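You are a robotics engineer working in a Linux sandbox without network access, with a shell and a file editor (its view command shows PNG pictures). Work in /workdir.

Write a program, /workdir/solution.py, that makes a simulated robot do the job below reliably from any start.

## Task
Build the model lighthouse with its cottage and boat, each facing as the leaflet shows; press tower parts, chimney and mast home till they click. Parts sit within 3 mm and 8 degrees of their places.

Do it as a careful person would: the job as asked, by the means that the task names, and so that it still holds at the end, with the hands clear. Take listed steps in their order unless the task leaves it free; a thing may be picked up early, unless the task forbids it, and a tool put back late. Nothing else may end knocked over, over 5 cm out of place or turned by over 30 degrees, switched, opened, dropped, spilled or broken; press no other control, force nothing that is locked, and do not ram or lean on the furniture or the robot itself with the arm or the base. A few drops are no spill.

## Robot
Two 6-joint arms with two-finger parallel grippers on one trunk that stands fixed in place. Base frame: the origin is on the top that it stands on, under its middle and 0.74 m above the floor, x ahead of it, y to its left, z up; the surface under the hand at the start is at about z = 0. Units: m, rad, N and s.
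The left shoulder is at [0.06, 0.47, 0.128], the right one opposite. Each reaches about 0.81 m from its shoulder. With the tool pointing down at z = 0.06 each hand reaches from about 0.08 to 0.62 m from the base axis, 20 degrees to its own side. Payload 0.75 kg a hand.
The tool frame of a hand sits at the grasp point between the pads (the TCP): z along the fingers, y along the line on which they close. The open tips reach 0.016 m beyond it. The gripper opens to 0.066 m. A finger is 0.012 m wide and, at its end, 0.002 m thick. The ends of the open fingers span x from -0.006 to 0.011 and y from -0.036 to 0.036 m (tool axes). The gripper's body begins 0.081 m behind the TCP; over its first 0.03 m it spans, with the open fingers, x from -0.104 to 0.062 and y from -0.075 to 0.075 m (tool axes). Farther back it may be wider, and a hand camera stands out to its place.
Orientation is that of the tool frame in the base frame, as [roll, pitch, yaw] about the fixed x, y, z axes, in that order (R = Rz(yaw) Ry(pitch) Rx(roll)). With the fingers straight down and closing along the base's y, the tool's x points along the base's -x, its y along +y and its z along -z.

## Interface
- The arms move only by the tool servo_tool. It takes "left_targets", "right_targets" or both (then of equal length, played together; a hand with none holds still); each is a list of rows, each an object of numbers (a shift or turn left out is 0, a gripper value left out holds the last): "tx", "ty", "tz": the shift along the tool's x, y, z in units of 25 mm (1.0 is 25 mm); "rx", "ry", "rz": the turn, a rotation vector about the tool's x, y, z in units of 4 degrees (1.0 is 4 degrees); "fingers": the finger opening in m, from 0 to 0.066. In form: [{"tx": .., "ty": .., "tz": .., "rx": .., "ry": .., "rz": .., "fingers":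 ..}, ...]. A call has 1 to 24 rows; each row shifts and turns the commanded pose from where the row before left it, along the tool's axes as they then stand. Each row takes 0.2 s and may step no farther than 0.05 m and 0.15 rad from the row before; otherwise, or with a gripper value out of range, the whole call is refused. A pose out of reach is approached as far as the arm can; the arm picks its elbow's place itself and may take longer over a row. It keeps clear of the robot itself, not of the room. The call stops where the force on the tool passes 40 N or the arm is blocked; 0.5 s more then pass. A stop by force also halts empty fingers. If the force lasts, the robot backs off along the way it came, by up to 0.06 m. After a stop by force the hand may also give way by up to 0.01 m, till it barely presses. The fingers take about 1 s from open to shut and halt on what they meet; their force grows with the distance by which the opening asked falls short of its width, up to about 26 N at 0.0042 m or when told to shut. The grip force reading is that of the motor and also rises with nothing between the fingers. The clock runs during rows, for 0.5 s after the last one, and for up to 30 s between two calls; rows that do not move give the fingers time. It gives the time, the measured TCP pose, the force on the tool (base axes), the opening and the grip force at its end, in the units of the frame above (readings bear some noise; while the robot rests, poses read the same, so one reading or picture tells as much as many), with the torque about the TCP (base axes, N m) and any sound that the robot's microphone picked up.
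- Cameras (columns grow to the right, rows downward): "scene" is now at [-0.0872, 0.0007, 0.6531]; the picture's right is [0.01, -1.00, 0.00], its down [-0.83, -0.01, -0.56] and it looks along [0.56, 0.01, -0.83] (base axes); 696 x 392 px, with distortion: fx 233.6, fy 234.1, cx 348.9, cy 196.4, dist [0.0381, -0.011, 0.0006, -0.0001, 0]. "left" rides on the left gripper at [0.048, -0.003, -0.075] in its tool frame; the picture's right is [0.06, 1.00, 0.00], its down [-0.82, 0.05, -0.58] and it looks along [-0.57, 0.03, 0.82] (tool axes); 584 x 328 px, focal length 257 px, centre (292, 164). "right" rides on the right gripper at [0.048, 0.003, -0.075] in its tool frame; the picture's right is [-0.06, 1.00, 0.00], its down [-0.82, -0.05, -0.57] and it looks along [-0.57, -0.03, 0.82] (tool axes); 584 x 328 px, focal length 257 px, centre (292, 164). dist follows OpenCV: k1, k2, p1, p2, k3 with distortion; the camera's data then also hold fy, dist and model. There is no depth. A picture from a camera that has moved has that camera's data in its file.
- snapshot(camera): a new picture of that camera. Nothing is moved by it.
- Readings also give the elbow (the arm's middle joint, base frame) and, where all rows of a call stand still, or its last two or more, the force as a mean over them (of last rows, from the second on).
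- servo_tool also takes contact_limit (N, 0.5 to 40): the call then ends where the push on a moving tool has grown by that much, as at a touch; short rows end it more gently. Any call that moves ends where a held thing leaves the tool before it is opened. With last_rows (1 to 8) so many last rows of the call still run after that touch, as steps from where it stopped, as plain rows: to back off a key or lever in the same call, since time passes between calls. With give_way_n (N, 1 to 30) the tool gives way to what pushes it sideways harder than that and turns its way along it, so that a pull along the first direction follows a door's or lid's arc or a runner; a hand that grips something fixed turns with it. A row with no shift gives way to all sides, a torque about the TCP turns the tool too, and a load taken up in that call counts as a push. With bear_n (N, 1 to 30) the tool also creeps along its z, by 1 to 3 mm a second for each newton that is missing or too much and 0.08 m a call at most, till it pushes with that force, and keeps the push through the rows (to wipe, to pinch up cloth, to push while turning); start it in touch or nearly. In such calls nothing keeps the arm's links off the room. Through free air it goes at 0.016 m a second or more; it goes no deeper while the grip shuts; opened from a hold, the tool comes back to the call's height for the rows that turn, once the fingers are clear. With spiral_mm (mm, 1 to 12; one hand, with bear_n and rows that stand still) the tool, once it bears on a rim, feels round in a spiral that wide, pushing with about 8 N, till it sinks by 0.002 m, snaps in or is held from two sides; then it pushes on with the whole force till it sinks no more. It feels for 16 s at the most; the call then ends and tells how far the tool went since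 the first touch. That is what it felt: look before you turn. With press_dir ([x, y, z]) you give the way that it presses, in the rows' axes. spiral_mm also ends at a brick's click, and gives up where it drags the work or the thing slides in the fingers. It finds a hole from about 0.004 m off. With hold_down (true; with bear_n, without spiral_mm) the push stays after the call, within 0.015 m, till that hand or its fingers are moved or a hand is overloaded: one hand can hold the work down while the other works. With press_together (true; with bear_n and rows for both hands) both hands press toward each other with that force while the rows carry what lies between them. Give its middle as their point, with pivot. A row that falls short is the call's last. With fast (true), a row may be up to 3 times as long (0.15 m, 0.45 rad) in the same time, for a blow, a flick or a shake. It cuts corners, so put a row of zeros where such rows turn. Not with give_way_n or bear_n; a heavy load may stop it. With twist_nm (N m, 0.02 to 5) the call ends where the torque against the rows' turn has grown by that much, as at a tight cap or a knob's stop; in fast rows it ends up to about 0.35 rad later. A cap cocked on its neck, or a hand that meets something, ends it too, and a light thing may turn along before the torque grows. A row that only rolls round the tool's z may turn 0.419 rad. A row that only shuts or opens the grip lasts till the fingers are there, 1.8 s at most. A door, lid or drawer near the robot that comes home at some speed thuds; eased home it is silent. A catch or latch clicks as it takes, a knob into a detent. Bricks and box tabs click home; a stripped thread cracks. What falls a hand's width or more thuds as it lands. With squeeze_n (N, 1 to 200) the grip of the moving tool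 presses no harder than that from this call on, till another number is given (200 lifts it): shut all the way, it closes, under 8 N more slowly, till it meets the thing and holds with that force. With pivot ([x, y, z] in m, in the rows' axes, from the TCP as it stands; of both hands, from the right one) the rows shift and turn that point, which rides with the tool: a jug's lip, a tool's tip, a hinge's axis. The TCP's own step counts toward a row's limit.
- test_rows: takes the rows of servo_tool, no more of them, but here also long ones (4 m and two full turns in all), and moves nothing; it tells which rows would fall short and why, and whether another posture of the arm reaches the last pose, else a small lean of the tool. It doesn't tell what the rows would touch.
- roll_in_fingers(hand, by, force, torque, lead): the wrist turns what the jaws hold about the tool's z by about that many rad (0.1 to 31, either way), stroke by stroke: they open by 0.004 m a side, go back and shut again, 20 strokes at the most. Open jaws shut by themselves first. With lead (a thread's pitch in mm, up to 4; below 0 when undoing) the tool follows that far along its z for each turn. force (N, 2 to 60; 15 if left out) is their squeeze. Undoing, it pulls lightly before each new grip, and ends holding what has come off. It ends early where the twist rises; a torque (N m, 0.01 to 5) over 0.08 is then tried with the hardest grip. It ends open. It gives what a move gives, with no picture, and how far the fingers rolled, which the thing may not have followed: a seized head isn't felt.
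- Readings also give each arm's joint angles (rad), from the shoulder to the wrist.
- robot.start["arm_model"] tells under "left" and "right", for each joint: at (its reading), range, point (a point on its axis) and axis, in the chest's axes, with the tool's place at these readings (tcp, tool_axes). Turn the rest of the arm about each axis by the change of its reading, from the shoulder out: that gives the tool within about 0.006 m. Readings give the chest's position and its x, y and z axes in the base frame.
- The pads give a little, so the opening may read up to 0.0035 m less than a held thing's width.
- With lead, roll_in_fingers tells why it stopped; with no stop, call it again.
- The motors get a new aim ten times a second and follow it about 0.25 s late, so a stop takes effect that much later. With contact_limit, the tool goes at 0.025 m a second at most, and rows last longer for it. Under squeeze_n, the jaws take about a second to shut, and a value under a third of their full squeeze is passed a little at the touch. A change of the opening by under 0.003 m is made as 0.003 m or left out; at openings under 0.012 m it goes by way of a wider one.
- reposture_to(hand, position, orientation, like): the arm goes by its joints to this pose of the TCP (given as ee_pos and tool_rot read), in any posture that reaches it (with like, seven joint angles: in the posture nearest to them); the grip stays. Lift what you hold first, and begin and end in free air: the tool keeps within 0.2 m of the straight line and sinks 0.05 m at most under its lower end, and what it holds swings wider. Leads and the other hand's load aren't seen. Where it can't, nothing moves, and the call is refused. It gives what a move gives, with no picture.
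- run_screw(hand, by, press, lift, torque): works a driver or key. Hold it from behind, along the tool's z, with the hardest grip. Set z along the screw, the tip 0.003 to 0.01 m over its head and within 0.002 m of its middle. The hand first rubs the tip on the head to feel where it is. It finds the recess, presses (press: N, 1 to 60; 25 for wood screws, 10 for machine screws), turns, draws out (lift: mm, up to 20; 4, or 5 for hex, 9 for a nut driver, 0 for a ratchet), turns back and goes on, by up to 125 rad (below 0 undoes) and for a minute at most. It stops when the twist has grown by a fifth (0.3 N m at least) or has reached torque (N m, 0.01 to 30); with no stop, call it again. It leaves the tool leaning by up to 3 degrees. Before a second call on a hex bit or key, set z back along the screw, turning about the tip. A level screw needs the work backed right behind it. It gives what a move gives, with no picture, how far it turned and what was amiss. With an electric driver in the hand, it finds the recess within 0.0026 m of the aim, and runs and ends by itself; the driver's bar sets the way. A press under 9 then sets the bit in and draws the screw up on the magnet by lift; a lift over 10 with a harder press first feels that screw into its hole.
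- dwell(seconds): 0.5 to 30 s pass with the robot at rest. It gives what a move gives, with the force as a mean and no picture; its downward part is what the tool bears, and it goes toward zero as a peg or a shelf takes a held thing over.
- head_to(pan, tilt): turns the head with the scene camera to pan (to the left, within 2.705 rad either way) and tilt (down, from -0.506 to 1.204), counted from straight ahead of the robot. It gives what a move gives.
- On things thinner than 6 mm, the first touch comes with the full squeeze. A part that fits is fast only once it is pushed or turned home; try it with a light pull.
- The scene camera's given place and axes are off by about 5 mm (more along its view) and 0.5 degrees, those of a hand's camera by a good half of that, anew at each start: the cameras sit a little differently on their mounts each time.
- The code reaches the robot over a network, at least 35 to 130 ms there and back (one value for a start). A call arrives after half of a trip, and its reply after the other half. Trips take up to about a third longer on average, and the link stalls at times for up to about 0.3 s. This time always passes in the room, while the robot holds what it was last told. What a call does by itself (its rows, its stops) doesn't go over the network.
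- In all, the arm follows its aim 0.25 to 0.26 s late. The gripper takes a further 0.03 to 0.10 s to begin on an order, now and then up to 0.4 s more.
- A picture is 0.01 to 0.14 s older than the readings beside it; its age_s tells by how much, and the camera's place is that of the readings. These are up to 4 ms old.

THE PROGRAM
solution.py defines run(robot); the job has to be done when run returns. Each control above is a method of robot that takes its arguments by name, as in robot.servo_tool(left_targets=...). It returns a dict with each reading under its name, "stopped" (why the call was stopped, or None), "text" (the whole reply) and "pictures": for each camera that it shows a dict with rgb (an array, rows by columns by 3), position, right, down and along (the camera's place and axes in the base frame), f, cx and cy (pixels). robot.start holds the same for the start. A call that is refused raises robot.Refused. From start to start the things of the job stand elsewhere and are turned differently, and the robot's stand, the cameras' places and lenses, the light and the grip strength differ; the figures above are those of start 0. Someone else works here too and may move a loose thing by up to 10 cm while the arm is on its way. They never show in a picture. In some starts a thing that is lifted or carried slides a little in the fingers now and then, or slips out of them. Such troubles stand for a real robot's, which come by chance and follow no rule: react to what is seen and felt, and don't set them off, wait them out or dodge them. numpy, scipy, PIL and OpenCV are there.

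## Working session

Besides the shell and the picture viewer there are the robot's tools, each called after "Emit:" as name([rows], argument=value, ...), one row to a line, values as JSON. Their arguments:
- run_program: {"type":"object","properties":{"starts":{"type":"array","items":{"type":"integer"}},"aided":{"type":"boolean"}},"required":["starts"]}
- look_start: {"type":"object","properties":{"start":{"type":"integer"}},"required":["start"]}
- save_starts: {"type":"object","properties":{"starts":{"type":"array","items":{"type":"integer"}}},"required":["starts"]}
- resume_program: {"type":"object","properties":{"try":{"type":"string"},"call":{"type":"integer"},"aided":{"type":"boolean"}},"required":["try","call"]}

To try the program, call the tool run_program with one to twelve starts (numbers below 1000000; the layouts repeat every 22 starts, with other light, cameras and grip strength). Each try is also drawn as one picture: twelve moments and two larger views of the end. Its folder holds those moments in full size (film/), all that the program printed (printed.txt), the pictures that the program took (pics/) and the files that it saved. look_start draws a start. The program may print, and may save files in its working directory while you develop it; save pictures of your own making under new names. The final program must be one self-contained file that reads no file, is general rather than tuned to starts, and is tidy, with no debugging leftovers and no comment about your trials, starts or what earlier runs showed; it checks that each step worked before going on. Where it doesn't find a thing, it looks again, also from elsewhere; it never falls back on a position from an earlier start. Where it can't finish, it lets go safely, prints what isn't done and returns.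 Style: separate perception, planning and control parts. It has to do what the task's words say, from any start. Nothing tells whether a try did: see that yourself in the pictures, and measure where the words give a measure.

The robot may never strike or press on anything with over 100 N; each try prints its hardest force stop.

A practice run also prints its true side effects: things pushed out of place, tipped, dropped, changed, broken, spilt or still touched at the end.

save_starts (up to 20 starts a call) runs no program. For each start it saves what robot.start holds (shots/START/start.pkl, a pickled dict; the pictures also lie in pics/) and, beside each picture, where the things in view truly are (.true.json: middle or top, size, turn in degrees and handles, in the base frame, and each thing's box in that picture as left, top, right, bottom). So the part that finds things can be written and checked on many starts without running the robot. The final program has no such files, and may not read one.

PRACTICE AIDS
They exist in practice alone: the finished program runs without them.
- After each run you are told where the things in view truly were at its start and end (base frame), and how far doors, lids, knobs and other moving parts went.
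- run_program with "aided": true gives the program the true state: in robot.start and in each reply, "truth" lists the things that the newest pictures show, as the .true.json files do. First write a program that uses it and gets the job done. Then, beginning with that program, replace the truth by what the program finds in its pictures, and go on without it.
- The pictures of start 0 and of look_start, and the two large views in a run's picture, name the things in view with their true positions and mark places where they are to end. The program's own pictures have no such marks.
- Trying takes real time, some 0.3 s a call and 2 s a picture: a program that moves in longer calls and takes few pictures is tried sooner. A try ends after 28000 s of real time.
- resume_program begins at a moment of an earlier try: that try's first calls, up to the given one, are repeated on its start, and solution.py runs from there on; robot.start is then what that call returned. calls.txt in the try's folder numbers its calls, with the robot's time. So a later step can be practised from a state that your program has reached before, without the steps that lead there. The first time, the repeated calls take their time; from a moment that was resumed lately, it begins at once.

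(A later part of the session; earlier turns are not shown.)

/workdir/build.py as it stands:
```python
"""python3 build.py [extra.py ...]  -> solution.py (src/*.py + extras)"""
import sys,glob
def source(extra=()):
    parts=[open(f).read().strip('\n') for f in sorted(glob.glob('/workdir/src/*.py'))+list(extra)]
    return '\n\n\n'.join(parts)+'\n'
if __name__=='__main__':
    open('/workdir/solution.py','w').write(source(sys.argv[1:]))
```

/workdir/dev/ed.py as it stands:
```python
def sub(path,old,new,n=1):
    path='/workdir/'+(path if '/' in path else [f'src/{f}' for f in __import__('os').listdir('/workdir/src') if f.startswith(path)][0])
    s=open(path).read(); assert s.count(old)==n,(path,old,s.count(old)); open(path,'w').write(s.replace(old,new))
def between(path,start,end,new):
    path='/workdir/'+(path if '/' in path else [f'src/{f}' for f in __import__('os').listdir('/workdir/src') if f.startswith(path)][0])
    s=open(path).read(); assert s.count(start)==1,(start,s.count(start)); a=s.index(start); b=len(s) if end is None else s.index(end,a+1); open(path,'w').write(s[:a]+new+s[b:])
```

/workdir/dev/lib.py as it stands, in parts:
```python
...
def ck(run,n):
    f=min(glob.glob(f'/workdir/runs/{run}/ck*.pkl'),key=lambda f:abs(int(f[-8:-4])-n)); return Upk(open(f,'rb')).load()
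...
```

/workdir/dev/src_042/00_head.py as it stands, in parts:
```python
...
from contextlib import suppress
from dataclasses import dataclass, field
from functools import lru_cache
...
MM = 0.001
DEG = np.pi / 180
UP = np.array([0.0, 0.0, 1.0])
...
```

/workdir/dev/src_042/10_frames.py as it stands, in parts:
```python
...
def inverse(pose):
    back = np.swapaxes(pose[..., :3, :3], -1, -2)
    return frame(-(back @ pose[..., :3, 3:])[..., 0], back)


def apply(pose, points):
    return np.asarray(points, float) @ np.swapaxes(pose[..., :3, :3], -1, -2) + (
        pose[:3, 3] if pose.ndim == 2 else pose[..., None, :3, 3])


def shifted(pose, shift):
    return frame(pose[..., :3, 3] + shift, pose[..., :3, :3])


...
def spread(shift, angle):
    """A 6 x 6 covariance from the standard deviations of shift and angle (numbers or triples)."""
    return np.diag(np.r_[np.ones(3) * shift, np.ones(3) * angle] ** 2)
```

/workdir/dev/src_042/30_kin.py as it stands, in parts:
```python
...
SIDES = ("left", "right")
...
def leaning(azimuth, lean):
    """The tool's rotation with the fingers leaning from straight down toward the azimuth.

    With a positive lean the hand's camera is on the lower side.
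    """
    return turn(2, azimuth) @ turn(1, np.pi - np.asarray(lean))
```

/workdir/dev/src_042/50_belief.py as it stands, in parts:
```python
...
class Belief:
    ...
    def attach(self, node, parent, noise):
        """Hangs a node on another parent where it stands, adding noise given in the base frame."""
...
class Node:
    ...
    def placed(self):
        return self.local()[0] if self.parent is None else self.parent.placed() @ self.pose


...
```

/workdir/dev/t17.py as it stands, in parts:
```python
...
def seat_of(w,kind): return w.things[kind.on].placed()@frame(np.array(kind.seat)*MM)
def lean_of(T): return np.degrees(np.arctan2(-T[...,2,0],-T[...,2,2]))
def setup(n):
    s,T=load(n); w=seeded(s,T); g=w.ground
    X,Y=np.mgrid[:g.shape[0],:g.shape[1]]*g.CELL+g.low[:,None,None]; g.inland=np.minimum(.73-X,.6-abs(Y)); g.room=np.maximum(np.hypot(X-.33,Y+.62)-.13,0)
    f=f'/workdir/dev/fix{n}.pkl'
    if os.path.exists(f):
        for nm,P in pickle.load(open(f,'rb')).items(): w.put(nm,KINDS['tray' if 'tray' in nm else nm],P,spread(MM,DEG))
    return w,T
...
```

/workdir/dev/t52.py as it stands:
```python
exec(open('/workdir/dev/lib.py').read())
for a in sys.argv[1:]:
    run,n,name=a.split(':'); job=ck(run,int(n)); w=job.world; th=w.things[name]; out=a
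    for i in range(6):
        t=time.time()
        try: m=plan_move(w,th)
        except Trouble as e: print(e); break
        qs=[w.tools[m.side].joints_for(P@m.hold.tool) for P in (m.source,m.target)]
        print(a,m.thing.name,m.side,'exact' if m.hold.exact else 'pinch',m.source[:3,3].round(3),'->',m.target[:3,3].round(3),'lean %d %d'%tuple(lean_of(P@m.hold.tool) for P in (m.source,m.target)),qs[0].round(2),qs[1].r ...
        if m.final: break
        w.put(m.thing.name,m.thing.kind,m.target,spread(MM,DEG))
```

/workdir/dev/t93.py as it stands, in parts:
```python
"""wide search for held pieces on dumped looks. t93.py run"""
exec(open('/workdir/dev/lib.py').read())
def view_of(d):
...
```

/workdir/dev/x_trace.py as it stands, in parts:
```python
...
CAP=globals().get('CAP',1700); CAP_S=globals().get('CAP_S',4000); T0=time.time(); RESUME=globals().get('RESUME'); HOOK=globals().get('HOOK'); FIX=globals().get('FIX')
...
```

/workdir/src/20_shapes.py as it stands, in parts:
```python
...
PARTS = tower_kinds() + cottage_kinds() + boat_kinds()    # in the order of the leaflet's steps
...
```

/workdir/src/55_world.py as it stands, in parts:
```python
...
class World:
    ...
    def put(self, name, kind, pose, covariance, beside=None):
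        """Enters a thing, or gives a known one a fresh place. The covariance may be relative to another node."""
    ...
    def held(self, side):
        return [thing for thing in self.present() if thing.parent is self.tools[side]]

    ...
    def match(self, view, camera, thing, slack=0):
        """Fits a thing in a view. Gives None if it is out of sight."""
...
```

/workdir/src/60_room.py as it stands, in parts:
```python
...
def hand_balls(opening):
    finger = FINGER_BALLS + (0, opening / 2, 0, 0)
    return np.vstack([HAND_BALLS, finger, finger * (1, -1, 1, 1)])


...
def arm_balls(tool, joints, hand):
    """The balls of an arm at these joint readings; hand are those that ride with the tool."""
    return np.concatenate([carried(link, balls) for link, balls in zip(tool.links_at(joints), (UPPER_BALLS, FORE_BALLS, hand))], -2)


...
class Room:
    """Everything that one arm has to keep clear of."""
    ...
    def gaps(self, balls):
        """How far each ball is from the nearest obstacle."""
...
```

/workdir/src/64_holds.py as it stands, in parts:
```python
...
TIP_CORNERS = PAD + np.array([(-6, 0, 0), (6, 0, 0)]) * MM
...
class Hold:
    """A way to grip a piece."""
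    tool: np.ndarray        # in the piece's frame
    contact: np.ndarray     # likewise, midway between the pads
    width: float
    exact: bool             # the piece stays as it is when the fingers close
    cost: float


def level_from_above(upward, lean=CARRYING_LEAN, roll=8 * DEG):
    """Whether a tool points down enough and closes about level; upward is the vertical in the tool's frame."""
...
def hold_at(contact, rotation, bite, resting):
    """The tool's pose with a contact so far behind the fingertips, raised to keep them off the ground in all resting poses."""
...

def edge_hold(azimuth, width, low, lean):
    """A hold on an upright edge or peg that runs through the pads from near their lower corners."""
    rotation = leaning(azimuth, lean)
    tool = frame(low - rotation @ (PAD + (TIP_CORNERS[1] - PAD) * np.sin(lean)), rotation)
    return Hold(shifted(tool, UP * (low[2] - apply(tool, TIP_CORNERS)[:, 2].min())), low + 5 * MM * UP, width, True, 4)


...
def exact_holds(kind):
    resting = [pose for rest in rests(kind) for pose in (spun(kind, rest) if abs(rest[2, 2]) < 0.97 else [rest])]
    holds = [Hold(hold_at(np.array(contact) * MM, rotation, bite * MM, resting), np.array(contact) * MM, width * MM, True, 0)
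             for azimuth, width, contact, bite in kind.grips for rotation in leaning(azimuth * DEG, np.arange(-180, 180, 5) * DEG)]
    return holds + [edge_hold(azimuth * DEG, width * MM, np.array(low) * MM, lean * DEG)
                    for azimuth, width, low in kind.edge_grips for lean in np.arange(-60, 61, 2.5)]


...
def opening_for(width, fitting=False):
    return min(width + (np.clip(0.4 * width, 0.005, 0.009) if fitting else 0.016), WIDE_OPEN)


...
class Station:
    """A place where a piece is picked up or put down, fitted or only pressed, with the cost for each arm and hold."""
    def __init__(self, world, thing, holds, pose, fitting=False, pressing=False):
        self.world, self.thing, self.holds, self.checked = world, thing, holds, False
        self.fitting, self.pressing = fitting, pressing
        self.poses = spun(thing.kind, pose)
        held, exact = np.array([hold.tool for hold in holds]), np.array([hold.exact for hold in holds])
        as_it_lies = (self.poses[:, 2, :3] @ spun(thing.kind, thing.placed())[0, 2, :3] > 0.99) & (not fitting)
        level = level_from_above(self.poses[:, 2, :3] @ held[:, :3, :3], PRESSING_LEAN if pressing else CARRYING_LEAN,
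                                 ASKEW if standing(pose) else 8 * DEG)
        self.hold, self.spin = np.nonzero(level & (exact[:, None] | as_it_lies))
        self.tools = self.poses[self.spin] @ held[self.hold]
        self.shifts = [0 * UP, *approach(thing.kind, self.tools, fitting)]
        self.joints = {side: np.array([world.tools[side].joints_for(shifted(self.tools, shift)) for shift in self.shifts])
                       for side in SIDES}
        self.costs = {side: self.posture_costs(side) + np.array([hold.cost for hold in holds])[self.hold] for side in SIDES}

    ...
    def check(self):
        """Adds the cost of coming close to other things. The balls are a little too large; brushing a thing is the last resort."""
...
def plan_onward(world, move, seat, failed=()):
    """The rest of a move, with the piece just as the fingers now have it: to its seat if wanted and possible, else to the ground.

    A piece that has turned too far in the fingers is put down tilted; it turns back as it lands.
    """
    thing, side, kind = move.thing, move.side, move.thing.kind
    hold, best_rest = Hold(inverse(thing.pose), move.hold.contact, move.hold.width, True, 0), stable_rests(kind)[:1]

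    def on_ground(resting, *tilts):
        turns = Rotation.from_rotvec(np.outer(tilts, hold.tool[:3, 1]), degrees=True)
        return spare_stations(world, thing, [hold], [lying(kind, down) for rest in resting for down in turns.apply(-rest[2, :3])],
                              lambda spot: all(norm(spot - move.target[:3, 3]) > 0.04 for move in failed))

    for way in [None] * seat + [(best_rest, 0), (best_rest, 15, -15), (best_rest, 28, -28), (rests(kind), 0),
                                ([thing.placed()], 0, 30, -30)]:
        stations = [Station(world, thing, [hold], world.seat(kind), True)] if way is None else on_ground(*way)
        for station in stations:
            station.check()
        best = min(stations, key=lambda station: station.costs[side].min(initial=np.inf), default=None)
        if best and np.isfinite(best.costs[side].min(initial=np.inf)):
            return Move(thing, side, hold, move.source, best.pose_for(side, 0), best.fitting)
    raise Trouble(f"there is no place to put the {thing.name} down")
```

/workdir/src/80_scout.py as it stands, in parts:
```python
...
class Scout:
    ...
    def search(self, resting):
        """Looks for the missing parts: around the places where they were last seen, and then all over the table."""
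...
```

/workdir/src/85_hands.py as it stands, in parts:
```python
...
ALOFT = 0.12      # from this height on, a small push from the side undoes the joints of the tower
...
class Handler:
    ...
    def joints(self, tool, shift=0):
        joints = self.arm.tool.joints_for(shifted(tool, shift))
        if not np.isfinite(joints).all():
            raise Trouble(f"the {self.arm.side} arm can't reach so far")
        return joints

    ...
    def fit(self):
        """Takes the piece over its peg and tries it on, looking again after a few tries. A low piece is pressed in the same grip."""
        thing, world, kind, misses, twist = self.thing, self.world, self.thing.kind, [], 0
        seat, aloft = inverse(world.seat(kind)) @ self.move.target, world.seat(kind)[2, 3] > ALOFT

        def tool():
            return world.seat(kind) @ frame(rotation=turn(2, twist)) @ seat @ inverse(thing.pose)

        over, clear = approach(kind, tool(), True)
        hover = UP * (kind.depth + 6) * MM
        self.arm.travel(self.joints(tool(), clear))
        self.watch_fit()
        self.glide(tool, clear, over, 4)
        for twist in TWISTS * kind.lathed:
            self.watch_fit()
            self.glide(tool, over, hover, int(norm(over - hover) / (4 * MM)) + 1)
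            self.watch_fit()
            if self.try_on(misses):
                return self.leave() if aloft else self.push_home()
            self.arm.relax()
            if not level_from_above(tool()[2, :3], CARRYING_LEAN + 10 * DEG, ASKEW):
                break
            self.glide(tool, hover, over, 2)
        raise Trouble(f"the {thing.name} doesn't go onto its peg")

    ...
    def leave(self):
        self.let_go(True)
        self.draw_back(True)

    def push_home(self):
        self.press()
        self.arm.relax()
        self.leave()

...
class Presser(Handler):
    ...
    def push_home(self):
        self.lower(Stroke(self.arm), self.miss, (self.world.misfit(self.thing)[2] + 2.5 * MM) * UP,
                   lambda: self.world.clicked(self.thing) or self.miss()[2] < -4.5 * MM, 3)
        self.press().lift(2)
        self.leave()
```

```bash
cd /workdir; python3 - <<'E'
import glob,re
for f in sorted(glob.glob('runs/*/log.txt')):
    L=open(f).read().split('\n')
    for i,l in enumerate(L):
        if re.match(r'== \d+ pick wheelhouse \w+ exact w2[67]',l):
            ops=[];e=None
            for m in L[i+1:]:
                if m.startswith('==') and 'pick' in m or 'inspect' in m or 'examine' in m: break
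                g=re.search(r'^\s+(\d+) (\w+) e\[(.*?)\].* op ([\d.]+)',m)
                if g:
                    if float(g[4])<30:
                        if not ops: e=last
                        ops.append(g[4])
                    last=g[3]
            print(f[5:-8],l.split()[6:9],e,' '.join(ops[:30:2]))
E
```

```text
029_start2 ['w27', 'lean', '35'] -0.6 -0.3 -0.0 25.7 25.4 25.4 25.4 25.4 25.4 25.4 25.4 25.4 25.4
037_start17 ['w27', 'lean', '30'] -0.3 -0.4 0.8 25.2 25.2 25.2 25.2 25.2 25.0 25.0 25.0 25.0 25.0 24.8
037_start19 ['w27', 'lean', '35'] None 
037_start19 ['w27', 'lean', '35'] 0.5 0.6 0.4 25.2 25.2 25.2 25.2 25.2 25.2 25.2 25.2 25.2 25.2
037_start20 ['w27', 'lean', '35'] -0.1 -0.7 -1.6 25.0 25.0 25.0 25.0 25.0 25.0 25.0 25.0 25.0 25.0 25.0 25.0
037_start9 ['w27', 'lean', '35'] None 
037_start9 ['w27', 'lean', '45'] -1.0 0.3 0.3 25.0 25.0 25.0 25.0 25.0 25.0 25.0 25.0 25.2 25.2 25.2
038_start15 ['w27', 'lean', '45'] 0.4 -0.7 0.6 25.3 25.3 25.3 25.3 25.3 25.3 25.3 25.3 25.3 25.3 25.3 25.0
038_start2 ['w27', 'lean', '35'] -0.3 0.3 0.1 25.4 25.4 25.4 25.4 25.4 25.4 25.4 25.4 25.4 25.4
038_start20 ['w27', 'lean', '35'] 0.2 -0.6 -1.5 25.5 25.5 25.5 25.3 25.3 25.3 25.3 25.3 25.3 25.3 25.3
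038_start31 ['w27', 'lean', '35'] -0.1 -0.2 -1.8 24.5 24.5 24.5 24.5 24.5 24.5 24.5 24.5 24.5 24.5 24.5 24.5 24.5 24.5 24.5
039_start63 ['w26', 'lean', '35'] -0.6 -0.4 -2.5 26.6 26.6 26.6 26.6 26.6 26.6 26.6 26.6 26.6 26.6 26.6
039_start64 ['w26', 'lean', '35'] -1.0 -0.8 -3.3 26.6 26.6 26.6 26.6 26.6 26.6 26.6 26.6 26.6 26.6 26.6
042_start75 ['w26', 'lean', '35'] None 
042_start75 ['w26', 'lean', '35'] 0.1 0.2 0.2 26.7 26.7 26.7 26.7 26.7 26.7 26.7 26.7 26.7 25.2 25.1 25.1 25.1 25.1 25.1
042_start81 ['w26', 'lean', '48'] 0.2 -0.1 0.8 27.0 27.0 27.0 0.0
042_start86 ['w26', 'lean', '37'] -1.1 -0.1 0.2 26.9 26.9 26.9 26.9 26.9 26.9 26.9 26.9 26.9 26.9 26.9
043_start81 ['w26', 'lean', '45'] -0.7 -0.2 -2.5 26.6 26.6 26.6 18.7 18.7 18.7 18.7 18.7 18.7 18.7
043_start81 ['w26', 'lean', '47'] 1.1 -0.1 -1.9 27.0 27.0 19.1 19.1 18.7 18.7 18.7 18.7 18.7 18.7 18.7
043_start81 ['w26', 'lean', '47'] -0.7 0.1 -1.0 27.0 27.0 27.0 18.7 18.7 18.7 18.7 18.7 18.7 18.7 18.7 18.7
043_start81 ['w26', 'lean', '47'] -0.2 0.7 -1.3 27.0 27.0 27.0 27.0 27.0 27.0 27.0 27.0 27.0 27.0 27.0 27.0
```

```bash
cd /workdir; ls runs/038_start15 | grep -v "^v\|^ck" | head; ls dev | tr '\n' ' '; grep -n "wheelhouse" runs/038_start15/*.py | head; grep -rn "corner_grips\|edge_grips" dev/*.py | head
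```

```text
calls.txt
film
film.png
log.pk00
log.pk01
log.pk02
log.pk03
log.txt
pics
printed.txt
__pycache__ aid.py ba.py cams.pkl cs.py ed.py ex.py fix0.pkl fix1.pkl fix10.pkl fix11.pkl fix2.pkl fix3.pkl fix4.pkl fix5.pkl fix6.pkl fix7.pkl fix8.pkl fix9.pkl lib.py lint.py ll.py objs.pkl pal.py par.json par.sh pl.sh plot.py rect.py replay.py rp.py rx.py shapes.py sm.py solution_041.py src_042 t1.py t10.py t100.py t11.py t12.py t13.py t14.py t15.py t16.py t17.py t18.py t19.py t2.py t20.py t21.py t22.py t23.py t24.py t25.py t26.py t27.py t28.py t29.py t3.py t30.py t31.py t32.py t33.py t34.py t35.py t36.py t37.py t38.py t39.py t4.py t40.py t41.py t42.py t43.py t44.py t45.py t46.py t47.py t48.py t49.py t5.py t50.py t51.py t52.py t53.py t54.py t55.py t56.py t57.py t58.py t59.py t6.py t60.py t61.py t62.py t63.py t64.py t65.py t66.py t67.py t68.py t69.py t7.py t70.py t71.py t72.py t73.py t74.py t75.py t76.py t77.py t78.py t79.py t8.py t80.py t8b.py t9.py t90.py t91.py t92.py t93.py t94.py t95.py t96.py tk.py x1.py x10.py x2.py x3.py x4.py x5.py x6.py x7.py x8.py x9.py x_common.py x_spy.py x_trace.py 357:    wheelhouse = [prism(rectangle(18, 18), 0, 18.5, "yellow"), prism(rectangle(20.4, 20.4), 18.5, 20, "white")]
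358:    wheelhouse += [pane(-5.3, 5.3, 10.2, 14.8, -9.1, quarter) for quarter in range(4)]
366:        Kind("wheelhouse", Mesh(wheelhouse), [block(19, 19, 0, 20)], False, "boat", (-19, 0, 17.5), 7.3, False,
dev/solution_041.py:257:    edge_grips: tuple = ()  # less sure ones on upright edges or pegs: azimuth, width, how far down the fingertips go
dev/solution_041.py:358:             edge_grips=tuple((azimuth, 5.2, (13, 0, 18.8)) for azimuth in range(0, 360, 15))),
dev/solution_041.py:360:             ((0, 20, (0, 0, 12), 6),), fold=4, edge_grips=((45, 26.5, (0, 0, 10)),), top=(0, 20)),
dev/solution_041.py:1707:                    for azimuth, width, low in kind.edge_grips for lean in np.arange(-60, 61, 2.5)]
```

```bash
cd /workdir/dev; export OMP_NUM_THREADS=1 OPENBLAS_NUM_THREADS=1; cat > t101.py <<'E'
from t17 import *
for n in map(int,sys.argv[1:]):
    w,T=setup(n); name='wheelhouse'
    for k in PARTS:
        seat=seat_of(w,k)
        if k.name==name: break
        w.belief.attach(w.put(k.name,k,seat,spread(MM,DEG)),w.things[k.on],spread(0,0)); w.things[k.name].home=True
    th=w.things[name]
    for low in (5,6,7,8,10,'old'):
        if low=='old': H=[Hold(hold_at(np.array((0,0,14))*MM,r,6*MM,[]),np.array((0,0,14))*MM,.026,True,4) for r in leaning(45*DEG,np.arange(-60,61,2.5)*DEG)]
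        else: H=[edge_hold(45*DEG,.026,np.array((0,0,low))*MM,l*DEG) for l in np.arange(-60,61,2.5)]
        st=Station(w,th,H,seat,True); c0={s:st.costs[s].copy() for s in SIDES}; st.check(); out='%d low %s'%(n,low)
        for side in SIDES:
            c=st.costs[side]; ok=np.isfinite(c)
            if ok.any(): i=c.argmin(); out+=' %s n%d best %.1f (%.1f) lean %d e%.2f'%(side[0],ok.sum(),c[i],c0[side][i],lean_of(st.tools[i]),st.joints[side][0,i,2])+' roof corner in tool %s'%(apply(inverse(H[st.hold[i]].tool),(0,0,.019))/MM).round(1)
        print(out)
        if n==15 and low in (6,'old'):
            side='left'; room=Room(w,without=[th])
            for i in np.flatnonzero(np.isfinite(c0[side])):
                hand=hand_balls(opening_for(.026,True)); b=arm_balls(w.tools[side],st.joints[side][:,i],hand); g=room.gaps(b); s,j=np.unravel_index(g.argmin(),g.shape)
                print('   lean %.0f e%.2f gap %.1f st %d ball'%(lean_of(st.tools[i]),st.joints[side][0,i,2],g.min()/MM,s),(hand[j-13]/MM).round() if j>=13 else j,'at',(apply(inverse(w.things['island'].placed()),b[s,j,:3])/MM).round())
E
python3 t101.py 15 9 19 20
```

```text
15 low 5 l n2 best 22.0 (18.0) lean 42 e0.48 roof corner in tool [-2.  -0.   6.6]
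15 low 6 l n2 best 22.9 (19.9) lean 42 e0.48 roof corner in tool [-1.3 -0.   7.4]
   lean -55 e0.96 gap -6.5 st 0 ball [-10.  41. -43.   6.] at [53. 23. 68.]
   lean -52 e0.91 gap -6.3 st 0 ball [-10.  41. -43.   6.] at [52. 22. 70.]
   lean -50 e0.84 gap -4.1 st 0 ball [-10.  41. -43.   6.] at [52. 22. 72.]
   lean -47 e0.77 gap -3.0 st 0 ball [-10.  41. -43.   6.] at [51. 21. 75.]
   lean 43 e0.48 gap 0.9 st 0 ball [ 15. -41. -43.   6.] at [49. 19. 79.]
   lean 45 e0.62 gap -1.2 st 0 ball [ 15. -41. -43.   6.] at [50. 20. 77.]
   lean 48 e0.72 gap -3.0 st 0 ball [ 15. -41. -43.   6.] at [51. 21. 75.]
   lean 50 e0.80 gap -4.1 st 0 ball [ 15. -41. -43.   6.] at [52. 22. 72.]
   lean 53 e0.87 gap -6.3 st 0 ball [ 15. -41. -43.   6.] at [52. 22. 70.]
   lean 55 e0.93 gap -6.5 st 0 ball [ 15. -41. -43.   6.] at [53. 23. 68.]
15 low 7 l n4 best 24.2 (21.9) lean 42 e0.47 roof corner in tool [-0.7 -0.   8.1]
15 low 8 l n4 best 9.7 (6.2) lean 45 e0.62 roof corner in tool [-0.2 -0.   9.1]
15 low 10 l n6 best 8.3 (6.3) lean 45 e0.61 roof corner in tool [ 1.3 -0.  10.5]
15 low old l n3 best 31.9 (6.4) lean 45 e0.60 roof corner in tool [-1.  -0.   6.5]
   lean -55 e0.94 gap -6.5 st 0 ball [-10.  41. -43.   6.] at [52. 22. 68.]
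   lean -52 e0.89 gap -6.5 st 0 ball [-10.  41. -43.   6.] at [51. 21. 70.]
   lean -50 e0.83 gap -4.6 st 0 ball [-10.  41. -43.   6.] at [50. 20. 72.]
   lean -47 e0.75 gap -2.5 st 0 ball [-10.  41. -43.   6.] at [50. 20. 74.]
   lean 45 e0.60 gap -0.7 st 0 ball [ 15. -41. -43.   6.] at [49. 19. 76.]
   lean 48 e0.70 gap -2.5 st 0 ball [ 15. -41. -43.   6.] at [50. 20. 74.]
   lean 50 e0.79 gap -4.6 st 0 ball [ 15. -41. -43.   6.] at [50. 20. 72.]
   lean 53 e0.85 gap -6.5 st 0 ball [ 15. -41. -43.   6.] at [51. 21. 70.]
   lean 55 e0.91 gap -6.5 st 0 ball [ 15. -41. -43.   6.] at [52. 22. 68.]
9 low 5 r n31 best 4.2 (4.2) lean 32 e0.92 roof corner in tool [-1.  -0.   5.5]
9 low 6 r n31 best 4.2 (4.2) lean 32 e0.92 roof corner in tool [-0.5 -0.   6.3]
9 low 7 r n30 best 4.2 (4.2) lean 32 e0.92 roof corner in tool [ 0.1 -0.   7.1]
9 low 8 r n30 best 4.2 (4.2) lean 32 e0.92 roof corner in tool [ 0.6 -0.   8. ]
9 low 10 r n31 best 4.2 (4.2) lean 32 e0.91 roof corner in tool [ 1.7 -0.   9.7]
9 low old r n30 best 4.2 (4.2) lean 32 e0.92 roof corner in tool [-0.2  0.   5.8]
19 low 5 l n16 best 5.0 (4.3) lean 35 e0.88 roof corner in tool [-1.2  0.   5.7]
19 low 6 l n16 best 4.9 (4.3) lean 35 e0.87 roof corner in tool [-0.7  0.   6.6]
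19 low 7 l n18 best 4.9 (4.4) lean 35 e0.87 roof corner in tool [-0.1  0.   7.4]
19 low 8 l n18 best 4.8 (4.4) lean 35 e0.87 roof corner in tool [0.5 0.  8.2]
19 low 10 l n20 best 4.7 (4.4) lean 35 e0.87 roof corner in tool [1.6 0.  9.8]
19 low old l n18 best 5.0 (4.4) lean 35 e0.87 roof corner in tool [-0.4 -0.   5.9]
20 low 5 r n28 best 4.3 (4.3) lean 37 e0.94 roof corner in tool [-1.5 -0.   6. ]
20 low 6 r n28 best 4.3 (4.3) lean 37 e0.94 roof corner in tool [-0.9 -0.   6.8]
20 low 7 r n28 best 4.3 (4.3) lean 37 e0.94 roof corner in tool [-0.3 -0.   7.6]
20 low 8 r n28 best 4.3 (4.3) lean 37 e0.94 roof corner in tool [ 0.3 -0.   8.4]
20 low 10 r n28 best 4.3 (4.3) lean 37 e0.93 roof corner in tool [ 1.5 -0.  10. ]
20 low old r n28 best 4.3 (4.3) lean 37 e0.93 roof corner in tool [-0.5 -0.   6. ]
```

```bash
cd /workdir; cat > /tmp/e.py <<'E'
from ed import *
sub('20','less sure ones on upright edges or pegs: azimuth, width, how far down the fingertips go','less sure ones on upright edges or pegs: azimuth, width, how far down the fingertips go, cost')
sub('20','(azimuth, 5.2, (13, 0, 18.8)) for','(azimuth, 5.2, (13, 0, 18.8), 4) for')
sub('20','''fold=4, edge_grips=((45, 26.5, (0, 0, 10)),), top=(0, 20)),''','''fold=4, top=(0, 20),
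             edge_grips=tuple((45, 26, (0, 0, low), cost) for low, cost in ((6, 4), (7.5, 7), (9, 12), (10.5, 17)))),''')
sub('64','def edge_hold(azimuth, width, low, lean):','def edge_hold(azimuth, width, low, cost, lean):')
sub('64','low + 5 * MM * UP, width, True, 4)','low + 5 * MM * UP, width, True, cost)')
sub('64','''np.array(low) * MM, lean * DEG)
                    for azimuth, width, low in''','''np.array(low) * MM, cost, lean * DEG)
                    for azimuth, width, low, cost in''')
E
PYTHONPATH=dev python3 /tmp/e.py; python3 build.py; export OMP_NUM_THREADS=1 OPENBLAS_NUM_THREADS=1; cd dev; ls ../runs/042_start81/ck1[12]*; sed -i "s/'%.0fs'%(time.time()-t))$/'%.0fs'%(time.time()-t),m.hold.cost)/" t52.py; python3 t52.py 042_start81:1205:wheelhouse 042_start86:1304:wheelhouse 042_start75:1145:wheelhouse 039_start63:1115:wheelhouse
```

```text
../runs/042_start81/ck1143.pkl
../runs/042_start81/ck1198.pkl
../runs/042_start81/ck1205.pkl
../runs/042_start81/ck1233.pkl
../runs/042_start81/ck1262.pkl
../runs/042_start81/ck1271.pkl
../runs/042_start81/ck1280.pkl
042_start81:1205:wheelhouse wheelhouse left exact [0.498 0.237 0.004] -> [ 0.621 -0.011  0.034] lean 47 47 [ 0.28  0.42  1.93  1.22  0.67 -1.94] [ 0.73  1.07  0.59  0.01  0.68 -0.1 ] 2s 17
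042_start86:1304:wheelhouse wheelhouse right exact [ 0.381  0.129 -0.   ] -> [ 0.578 -0.044  0.034] lean 37 37 [ 1.06  0.94  0.89  0.2   0.67 -0.4 ] [ 0.66  0.86  0.92  0.26  0.74 -0.51] 2s 4
042_start75:1145:wheelhouse wheelhouse right exact [ 0.362 -0.026  0.   ] -> [ 0.6   -0.37   0.004] lean 8 9 [ 0.98  0.65  1.31  0.    1.02 -0.07] [ 0.19  0.66  1.27 -0.02  1.03  0.2 ] 4s 0
042_start75:1145:wheelhouse wheelhouse right exact [ 0.6   -0.37   0.004] -> [ 0.573 -0.05   0.034] lean 32 32 [ 0.04  0.54  1.6   0.65  0.65 -1.19] [ 0.62  0.84  0.93  0.31  0.86 -0.56] 2s 4
039_start63:1115:wheelhouse wheelhouse left exact [0.675 0.263 0.004] -> [0.574 0.019 0.035] lean 35 35 [ 0.36  0.77  1.18 -0.18  0.6   0.26] [ 0.69  0.9   0.84  0.17  0.83 -0.33] 1s 4
```

```bash
cd /workdir/dev; export OMP_NUM_THREADS=1 OPENBLAS_NUM_THREADS=1; cat > t102.py <<'E'
exec(open('/workdir/dev/lib.py').read())
for a in sys.argv[1:]:
    run,n=a.split(':'); job=ck(run,int(n)); w=job.world; th=w.things['wheelhouse']; seat=w.seat(th.kind)
    for low in (6,8,10):
        H=[edge_hold(45*DEG,.026,np.array((0,0,low))*MM,0,l*DEG) for l in np.arange(-60,61,2.5)]
        st=Station(w,th,H,seat,True); c0={s:st.costs[s].copy() for s in SIDES}; st.check(); print(a,'low',low)
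        room=Room(w,without=[th])
        for side in SIDES:
            for i in np.flatnonzero(np.isfinite(c0[side])):
                if not 0<lean_of(st.tools[i])<53: continue
                out='   %s lean %.0f e%.2f cost %.1f (%.1f)'%(side[0],lean_of(st.tools[i]),st.joints[side][0,i,2],st.costs[side][i],c0[side][i])
                for op in (.035,.032,.025):
                    hand=hand_balls(op); b=arm_balls(w.tools[side],st.joints[side][:,i],hand); g=room.gaps(b); s,j=np.unravel_index(g.argmin(),g.shape)
                    out+=' | gap %.1f'%(g.min()/MM)+(' %s at %s'%((hand[j-13]/MM).round() if j>=13 else j,(apply(inverse(w.things['island'].placed()),b[s,j,:3])/MM).round()))*(op>.034)
                print(out)
E
python3 t102.py 042_start81:1205 038_start15:1206; cd ..; python3 dev/sm.py 042_start81 | head -32 | cut -c1-200
```

```text
042_start81:1205 low 6
   l lean 45 e0.45 cost 51.9 (27.1) | gap -0.1 [ 15. -41. -43.   6.] at [49. 19. 77.] | gap 0.1 | gap 1.2
   l lean 47 e0.60 cost 70.6 (2.5) | gap -2.1 [ 15. -41. -43.   6.] at [50. 20. 75.] | gap -2.1 | gap -1.1
   l lean 50 e0.70 cost inf (1.8) | gap -4.3 [ 15. -41. -43.   6.] at [51. 21. 73.] | gap -4.3 | gap -3.3
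   l lean 52 e0.78 cost inf (1.9) | gap -6.4 [ 15. -41. -43.   6.] at [52. 22. 70.] | gap -6.4 | gap -4.9
   r lean 40 e0.61 cost inf (2.1) | gap -32.9 12 at [-50.  50. 210.] | gap -32.9 | gap -32.9
   r lean 42 e0.72 cost inf (1.3) | gap -30.6 12 at [-55.  55. 226.] | gap -30.6 | gap -30.6
   r lean 45 e0.81 cost inf (0.9) | gap -32.0 [   0.  -22. -105.   32.] at [-48.  17. 181.] | gap -32.0 | gap -32.0
   r lean 47 e0.89 cost inf (1.0) | gap -32.0 [   0.  -22. -105.   32.] at [-51.  21. 176.] | gap -32.0 | gap -32.0
   r lean 50 e0.95 cost inf (1.5) | gap -32.0 [   0.  -22. -105.   32.] at [-55.  24. 171.] | gap -32.0 | gap -32.0
   r lean 52 e1.01 cost inf (2.3) | gap -32.0 [   0.  -22. -105.   32.] at [-58.  27. 166.] | gap -32.0 | gap -32.0
042_start81:1205 low 8
   l lean 47 e0.60 cost 68.0 (2.5) | gap -1.0 [ 15. -41. -43.   6.] at [50. 20. 77.] | gap -0.1 | gap 0.6
   l lean 50 e0.70 cost 70.7 (1.8) | gap -2.6 [ 15. -41. -43.   6.] at [51. 21. 75.] | gap -2.3 | gap -1.7
   l lean 52 e0.78 cost inf (1.8) | gap -4.4 [ 15. -41. -43.   6.] at [52. 22. 72.] | gap -4.4 | gap -3.9
   r lean 40 e0.61 cost inf (2.1) | gap -33.4 12 at [-50.  50. 212.] | gap -33.4 | gap -33.4
   r lean 42 e0.72 cost inf (1.3) | gap -30.4 12 at [-55.  55. 228.] | gap -30.4 | gap -30.4
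   r lean 45 e0.81 cost inf (0.9) | gap -32.0 [   0.  -22. -105.   32.] at [-48.  17. 183.] | gap -32.0 | gap -32.0
   r lean 47 e0.89 cost inf (1.0) | gap -32.0 [   0.  -22. -105.   32.] at [-51.  21. 178.] | gap -32.0 | gap -32.0
   r lean 50 e0.95 cost inf (1.5) | gap -32.0 [   0.  -22. -105.   32.] at [-55.  24. 173.] | gap -32.0 | gap -32.0
   r lean 52 e1.01 cost inf (2.3) | gap -32.0 [   0.  -22. -105.   32.] at [-58.  27. 168.] | gap -32.0 | gap -32.0
042_start81:1205 low 10
   l lean 47 e0.59 cost 5.7 (2.6) | gap 0.3 [ 15. -41. -43.   6.] at [50. 20. 79.] | gap 1.1 | gap 2.5
   l lean 50 e0.70 cost 68.0 (1.8) | gap -1.8 [ 15. -41. -43.   6.] at [51. 21. 77.] | gap -0.9 | gap 0.2
   l lean 52 e0.78 cost inf (1.8) | gap -3.5 [ 15. -41. -43.   6.] at [52. 22. 74.] | gap -2.5 | gap -2.1
   r lean 40 e0.60 cost inf (2.2) | gap -33.5 12 at [-50.  50. 214.] | gap -33.5 | gap -33.5
   r lean 42 e0.72 cost inf (1.3) | gap -31.0 [   0.    0. -130.   40.] at [-41.  41. 208.] | gap -31.0 | gap -31.0
   r lean 45 e0.81 cost inf (0.9) | gap -32.0 [   0.  -22. -105.   32.] at [-48.  17. 185.] | gap -32.0 | gap -32.0
   r lean 47 e0.88 cost inf (1.0) | gap -32.0 [   0.  -22. -105.   32.] at [-51.  21. 180.] | gap -32.0 | gap -32.0
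   r lean 50 e0.95 cost inf (1.5) | gap -32.0 [   0.  -22. -105.   32.] at [-55.  24. 175.] | gap -32.0 | gap -32.0
   r lean 52 e1.01 cost inf (2.2) | gap -32.0 [   0.  -22. -105.   32.] at [-58.  27. 170.] | gap -32.0 | gap -32.0
038_start15:1206 low 6
   l lean 45 e0.49 cost 33.1 (7.4) | gap -0.7 [ 15. -41. -43.   6.] at [49. 19. 77.] | gap -0.1 | gap 0.8
   l lean 48 e0.62 cost 71.5 (2.2) | gap -2.4 [ 15. -41. -43.   6.] at [50. 20. 75.] | gap -2.2 | gap -1.5
   l lean 50 e0.72 cost inf (1.7) | gap -4.3 [ 15. -41. -43.   6.] at [51. 21. 72.] | gap -4.3 | gap -3.8
   l lean 53 e0.80 cost inf (1.9) | gap -6.5 [ 15. -41. -43.   6.] at [52. 22. 70.] | gap -6.5 | gap -5.4
   r lean 40 e0.60 cost inf (2.2) | gap -33.2 12 at [-50.  50. 211.] | gap -33.2 | gap -33.2
   r lean 42 e0.72 cost inf (1.3) | gap -30.9 12 at [-55.  55. 226.] | gap -30.9 | gap -30.9
   r lean 45 e0.81 cost inf (0.9) | gap -32.0 [   0.  -22. -105.   32.] at [-48.  17. 181.] | gap -32.0 | gap -32.0
   r lean 47 e0.88 cost inf (0.9) | gap -32.0 [   0.  -22. -105.   32.] at [-51.  21. 176.] | gap -32.0 | gap -32.0
   r lean 50 e0.95 cost inf (1.5) | gap -32.0 [   0.  -22. -105.   32.] at [-55.  24. 171.] | gap -32.0 | gap -32.0
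   r lean 52 e1.01 cost inf (2.2) | gap -32.0 [   0.  -22. -105.   32.] at [-58.  27. 166.] | gap -32.0 | gap -32.0
038_start15:1206 low 8
   l lean 45 e0.49 cost 12.8 (9.4) | gap 0.5 [ 15. -41. -43.   6.] at [49. 19. 79.] | gap 1.3 | gap 2.6
   l lean 48 e0.62 cost 68.8 (2.3) | gap -1.6 [ 15. -41. -43.   6.] at [50. 20. 77.] | gap -0.7 | gap 0.3
   l lean 50 e0.72 cost inf (1.7) | gap -3.3 [ 15. -41. -43.   6.] at [51. 21. 74.] | gap -2.3 | gap -2.0
   l lean 53 e0.80 cost inf (1.9) | gap -4.5 [ 15. -41. -43.   6.] at [52. 22. 72.] | gap -4.5 | gap -4.3
   r lean 40 e0.60 cost inf (2.2) | gap -33.6 12 at [-50.  50. 213.] | gap -33.6 | gap -33.6
   r lean 42 e0.71 cost inf (1.3) | gap -30.7 12 at [-55.  55. 228.] | gap -30.7 | gap -30.7
   r lean 45 e0.80 cost inf (0.9) | gap -32.0 [   0.  -22. -105.   32.] at [-48.  17. 183.] | gap -32.0 | gap -32.0
   r lean 47 e0.88 cost inf (0.9) | gap -32.0 [   0.  -22. -105.   32.] at [-51.  21. 178.] | gap -32.0 | gap -32.0
   r lean 50 e0.95 cost inf (1.4) | gap -32.0 [   0.  -22. -105.   32.] at [-55.  24. 173.] | gap -32.0 | gap -32.0
   r lean 52 e1.00 cost inf (2.2) | gap -32.0 [   0.  -22. -105.   32.] at [-58.  27. 168.] | gap -32.0 | gap -32.0
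038_start15:1206 low 10
   l lean 45 e0.48 cost 13.9 (12.0) | gap 1.6 [ 15. -41. -43.   6.] at [49. 19. 81.] | gap 2.6 | gap 4.4
   l lean 48 e0.62 cost 26.1 (2.3) | gap -0.3 [ 15. -41. -43.   6.] at [50. 20. 79.] | gap 0.5 | gap 2.2
   l lean 50 e0.72 cost 68.9 (1.7) | gap -2.4 [ 15. -41. -43.   6.] at [51. 21. 76.] | gap -1.6 | gap -0.1
   l lean 53 e0.80 cost inf (1.9) | gap -4.2 [ 15. -41. -43.   6.] at [52. 22. 74.] | gap -3.2 | gap -2.4
   r lean 40 e0.59 cost inf (2.3) | gap -33.7 12 at [-50.  50. 215.] | gap -33.7 | gap -33.7
   r lean 42 e0.71 cost inf (1.4) | gap -31.2 [   0.    0. -130.   40.] at [-41.  41. 208.] | gap -31.2 | gap -31.2
   r lean 45 e0.80 cost inf (1.0) | gap -32.0 [   0.  -22. -105.   32.] at [-48.  17. 185.] | gap -32.0 | gap -32.0
   r lean 47 e0.88 cost inf (0.9) | gap -32.0 [   0.  -22. -105.   32.] at [-51.  21. 180.] | gap -32.0 | gap -32.0
   r lean 50 e0.94 cost inf (1.4) | gap -32.0 [   0.  -22. -105.   32.] at [-55.  24. 175.] | gap -32.0 | gap -32.0
   r lean 52 e1.00 cost inf (2.1) | gap -31.9 [   0.  -22. -105.   32.] at [-58.  27. 170.] | gap -31.9 | gap -31.9
# 042_start81
  2 survey_table  
  40 examine cottage   0.77 m318 0.74 m2543 True
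  48 examine chimney   0.77 0.77 True
  54 examine glass   0.71 True
  59 examine foot   0.80 m-0 0.73 m2296 True
  66 foot R20 > 20 x1 p12  snap
  120 wrr R20 > 21 x2 p15  snap
  182 wwr R30 > 30 x1 p12  holde@193:.14! snap
  239 nrr R25 > 25 x1 p0 
  286 inspect nrr   True [-0.1 -0.7 1.4 | 0.1 -1.3 0.0]
  293 press again nrr  
  293 nrr R36 top x1 p6  snap
  322 nwr R30 > 29 x1 p0 
  370 inspect nwr   True [-0.7 -0.3 1.7 | 0.5 -0.7 -0.1]
  377 press again nwr  
  377 nwr R40 top x1 p9  snap,pop,pop snap,snap
  407 gallery R35 > 35 x2 p0 
  460 inspect gallery   True [-0.7 -0.3 1.1 | -0.3 -0.3 0.1]
  466 press again gallery  
  466 gallery R39 top x1 p24  snap
  502 beacon R35 > 33 x1 p0 
  548 inspect beacon   True [0.6 0.3 0.8 | 0.5 -0.2 -0.0] [0.6 0.3 0.8 | 0.5 -0.2 -0.0]
  555 glass R40 > 39 x2 p0  glass@567:.34 glass@572:.38
  632 inspect glass   beaco@636:.15! True [0.0 -0.2 1.7 | -0.2 -0.8 -0.0]
  639 press again glass  
  639 glass R40 x0 p18  snap
  670 dome R40 > 39 x1 p0 
  716 inspect dome   True [-0.1 -0.5 1.5 | -1.9 -0.0 -0.1]
  723 press again dome  
  723 dome R44 x0 p15  snap
  755 cottage L15 > DOWN 15  
```

```bash
cd /workdir; cat > /tmp/e.py <<'E'
from ed import *
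sub('00','from dataclasses import dataclass, field','from dataclasses import dataclass, field, replace')
sub('20','less sure ones on upright edges or pegs: azimuth, width, how far down the fingertips go, cost','on upright edges or pegs: azimuth, width, how far down the fingertips go, how early they let go')
sub('20','(azimuth, 5.2, (13, 0, 18.8), 4) for','(azimuth, 5.2, (13, 0, 18.8), 0) for')
sub('20','''fold=4, top=(0, 20),
             edge_grips=tuple((45, 26, (0, 0, low), cost) for low, cost in ((6, 4), (7.5, 7), (9, 12), (10.5, 17)))),''','''fold=4, edge_grips=((45, 26, (0, 0, 6), 0), (45, 26, (0, 0, 6), 4.5)), top=(0, 20)),''')
sub('64','''    cost: float

''','''    cost: float
    early: float = 0        # the piece is let go so high over its seat, and slides down its peg by itself

''')
sub('64','def edge_hold(azimuth, width, low, cost, lean):','def edge_hold(azimuth, width, low, early, lean):')
sub('64','''    return Hold(shifted(tool, UP * (low[2] - apply(tool, TIP_CORNERS)[:, 2].min())), low + 5 * MM * UP, width, True, cost)''','''    tool = shifted(tool, UP * (low[2] - apply(tool, TIP_CORNERS)[:, 2].min()))
    return Hold(tool, low + 8 * MM * UP, width, True, 7 if early else 4, early)''')
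sub('64','''np.array(low) * MM, cost, lean * DEG)
                    for azimuth, width, low, cost in''','''np.array(low) * MM, early * MM, lean * DEG)
                    for azimuth, width, low, early in''')
sub('64','''        self.tools = self.poses[self.spin] @ held[self.hold]
''','''        early = fitting * np.array([hold.early for hold in holds])
        self.tools = shifted(self.poses[self.spin] @ held[self.hold], np.outer(early[self.hold], UP))
''')
sub('64','Hold(inverse(thing.pose), move.hold.contact, move.hold.width, True, 0)','replace(move.hold, tool=inverse(thing.pose), exact=True)')
sub('85','''        seat, aloft = inverse(world.seat(kind)) @ self.move.target, world.seat(kind)[2, 3] > ALOFT
''','''        seat = inverse(world.seat(kind)) @ self.move.target
''')
sub('85','return self.leave() if aloft else self.push_home()','return self.leave() if self.move.hold.early or world.seat(kind)[2, 3] > ALOFT else self.push_home()')
E
PYTHONPATH=dev python3 /tmp/e.py; python3 build.py; export OMP_NUM_THREADS=1 OPENBLAS_NUM_THREADS=1; cd dev;  python3 t52.py 042_start81:1205:wheelhouse 038_start15:1206:wheelhouse 042_start86:1304:wheelhouse 042_start75:1145:wheelhouse 039_start63:1115:wheelhouse
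```

```text
042_start81:1205:wheelhouse wheelhouse left exact [0.498 0.237 0.004] -> [ 0.621 -0.011  0.034] lean 47 47 [ 0.28  0.44  1.93  1.24  0.67 -1.96] [ 0.73  1.07  0.6   0.01  0.67 -0.1 ] 2s 7
038_start15:1206:wheelhouse wheelhouse left exact [0.493 0.232 0.004] -> [ 0.615 -0.017  0.034] lean 47 47 [ 0.82  0.51  1.8  -1.22  0.88  2.02] [ 0.73  1.06  0.62  0.01  0.65 -0.09] 2s 7
042_start86:1304:wheelhouse wheelhouse right exact [ 0.381  0.129 -0.   ] -> [ 0.578 -0.044  0.034] lean 37 37 [ 1.06  0.94  0.89  0.2   0.67 -0.4 ] [ 0.66  0.86  0.92  0.26  0.74 -0.51] 2s 4
042_start75:1145:wheelhouse wheelhouse right exact [ 0.362 -0.026  0.   ] -> [ 0.6   -0.37   0.004] lean 8 9 [ 0.98  0.65  1.31  0.    1.02 -0.07] [ 0.19  0.66  1.27 -0.02  1.03  0.2 ] 3s 0
042_start75:1145:wheelhouse wheelhouse right exact [ 0.6   -0.37   0.004] -> [ 0.573 -0.05   0.034] lean 32 32 [ 0.04  0.54  1.6   0.65  0.65 -1.19] [ 0.62  0.84  0.93  0.31  0.86 -0.56] 1s 4
039_start63:1115:wheelhouse wheelhouse left exact [0.675 0.263 0.004] -> [0.574 0.019 0.035] lean 35 35 [ 0.36  0.77  1.18 -0.18  0.6   0.26] [ 0.69  0.9   0.84  0.17  0.83 -0.33] 1s 4
```

```bash
cd /workdir; sed -i 's/low + 8 \* MM \* UP, width/low + 5 * MM * UP, width/' src/64_holds.py; cat > dev/x9.py <<'E'
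RESUME=('042_start81',1205); CAP=1700; CAP_S=1800
exec(open('/workdir/dev/x_trace.py').read())
E
python3 build.py dev/x9.py
```

```text
(no output)
```

Emit:
resume_program(try="042_start81", call=1205)

```text
start 81: the program ran to its end; ended at 1725 s after 179 calls; force stops 0; side effects: none; picture: runs/044_start81/film.png
truly, at the start (base frame, m): model island middle [0.57, -0.06, 0.02], turned 90.0 degrees; model beacon middle [0.685, -0.344, 0.02], turned 87.0 degrees; model cottage middle [0.462, 0.169, 0.022], turned -70.0 degrees; cottage roof middle [0.471, 0.312, 0.023], turned -34.0 degrees; model fishing boat middle [0.574, 0.209, 0.018], turned -177.0 degrees; wheelhouse middle [0.492, 0.232, 0.014], turned -112.0 degrees; tower foot middle [0.495, -0.261, 0.028], turned 72.0 degrees; wide red tower ring middle [0.581, -0.421, 0.026], turned 87.0 degrees; wide white tower ring middle [0.685, -0.267, 0.026], turned 87.0 degrees; narrow red tower ring middle [0.581, -0.336, 0.026], turned 87.0 degrees; narrow white tower ring middle [0.681, -0.422, 0.026], turned 87.0 degrees; tower gallery middle [0.481, -0.416, 0.015], turned 87.0 degrees; lantern glass middle [0.486, -0.336, 0.023], turned 87.0 degrees; lantern dome middle [0.59, -0.257, 0.024], turned 87.0 degrees; model chimney middle [0.562, 0.079, 0.007], turned -42.0 degrees; model mast middle [0.69, 0.16, 0.036], turned 90.0 degrees
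truly, at the end (base frame, m): model island middle [0.57, -0.061, 0.02], turned 90.0 degrees; model cottage middle [0.536, -0.035, 0.047], turned 90.0 degrees; cottage roof middle [0.536, -0.035, 0.077], turned 90.0 degrees; model fishing boat middle [0.613, 0.003, 0.03], turned 91.0 degrees; wheelhouse middle [0.613, -0.015, 0.044], turned -89.0 degrees; tower foot middle [0.552, -0.127, 0.054], turned 90.0 degrees; wide red tower ring middle [0.552, -0.127, 0.09], turned 117.0 degrees; wide white tower ring middle [0.552, -0.126, 0.124], turned 100.0 degrees; narrow red tower ring middle [0.552, -0.126, 0.158], turned 117.0 degrees; narrow white tower ring middle [0.552, -0.126, 0.192], turned 118.0 degrees; tower gallery middle [0.552, -0.126, 0.215], turned 177.0 degrees; lantern glass middle [0.552, -0.126, 0.238], turned 176.0 degrees; lantern dome middle [0.552, -0.126, 0.27], turned 132.0 degrees; model chimney middle [0.536, -0.018, 0.095], turned 108.0 degrees; model mast middle [0.613, 0.016, 0.066], turned 61.0 degrees; blue t-shirt middle [0.351, -0.605, 0.039], its own corners (two of the hem, then the upper outer ends) [[0.347, -0.528, 0.007], [0.378, -0.611, 0.002], [0.251, -0.625, 0.001], [0.423, -0.549, 0.003]], the middle of its top edge [0.276, -0.666, 0.007], 15% lying open
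Trying again: the fingers no longer hold the wheelhouse properly
The model is built.
calls 1384 real 273
```

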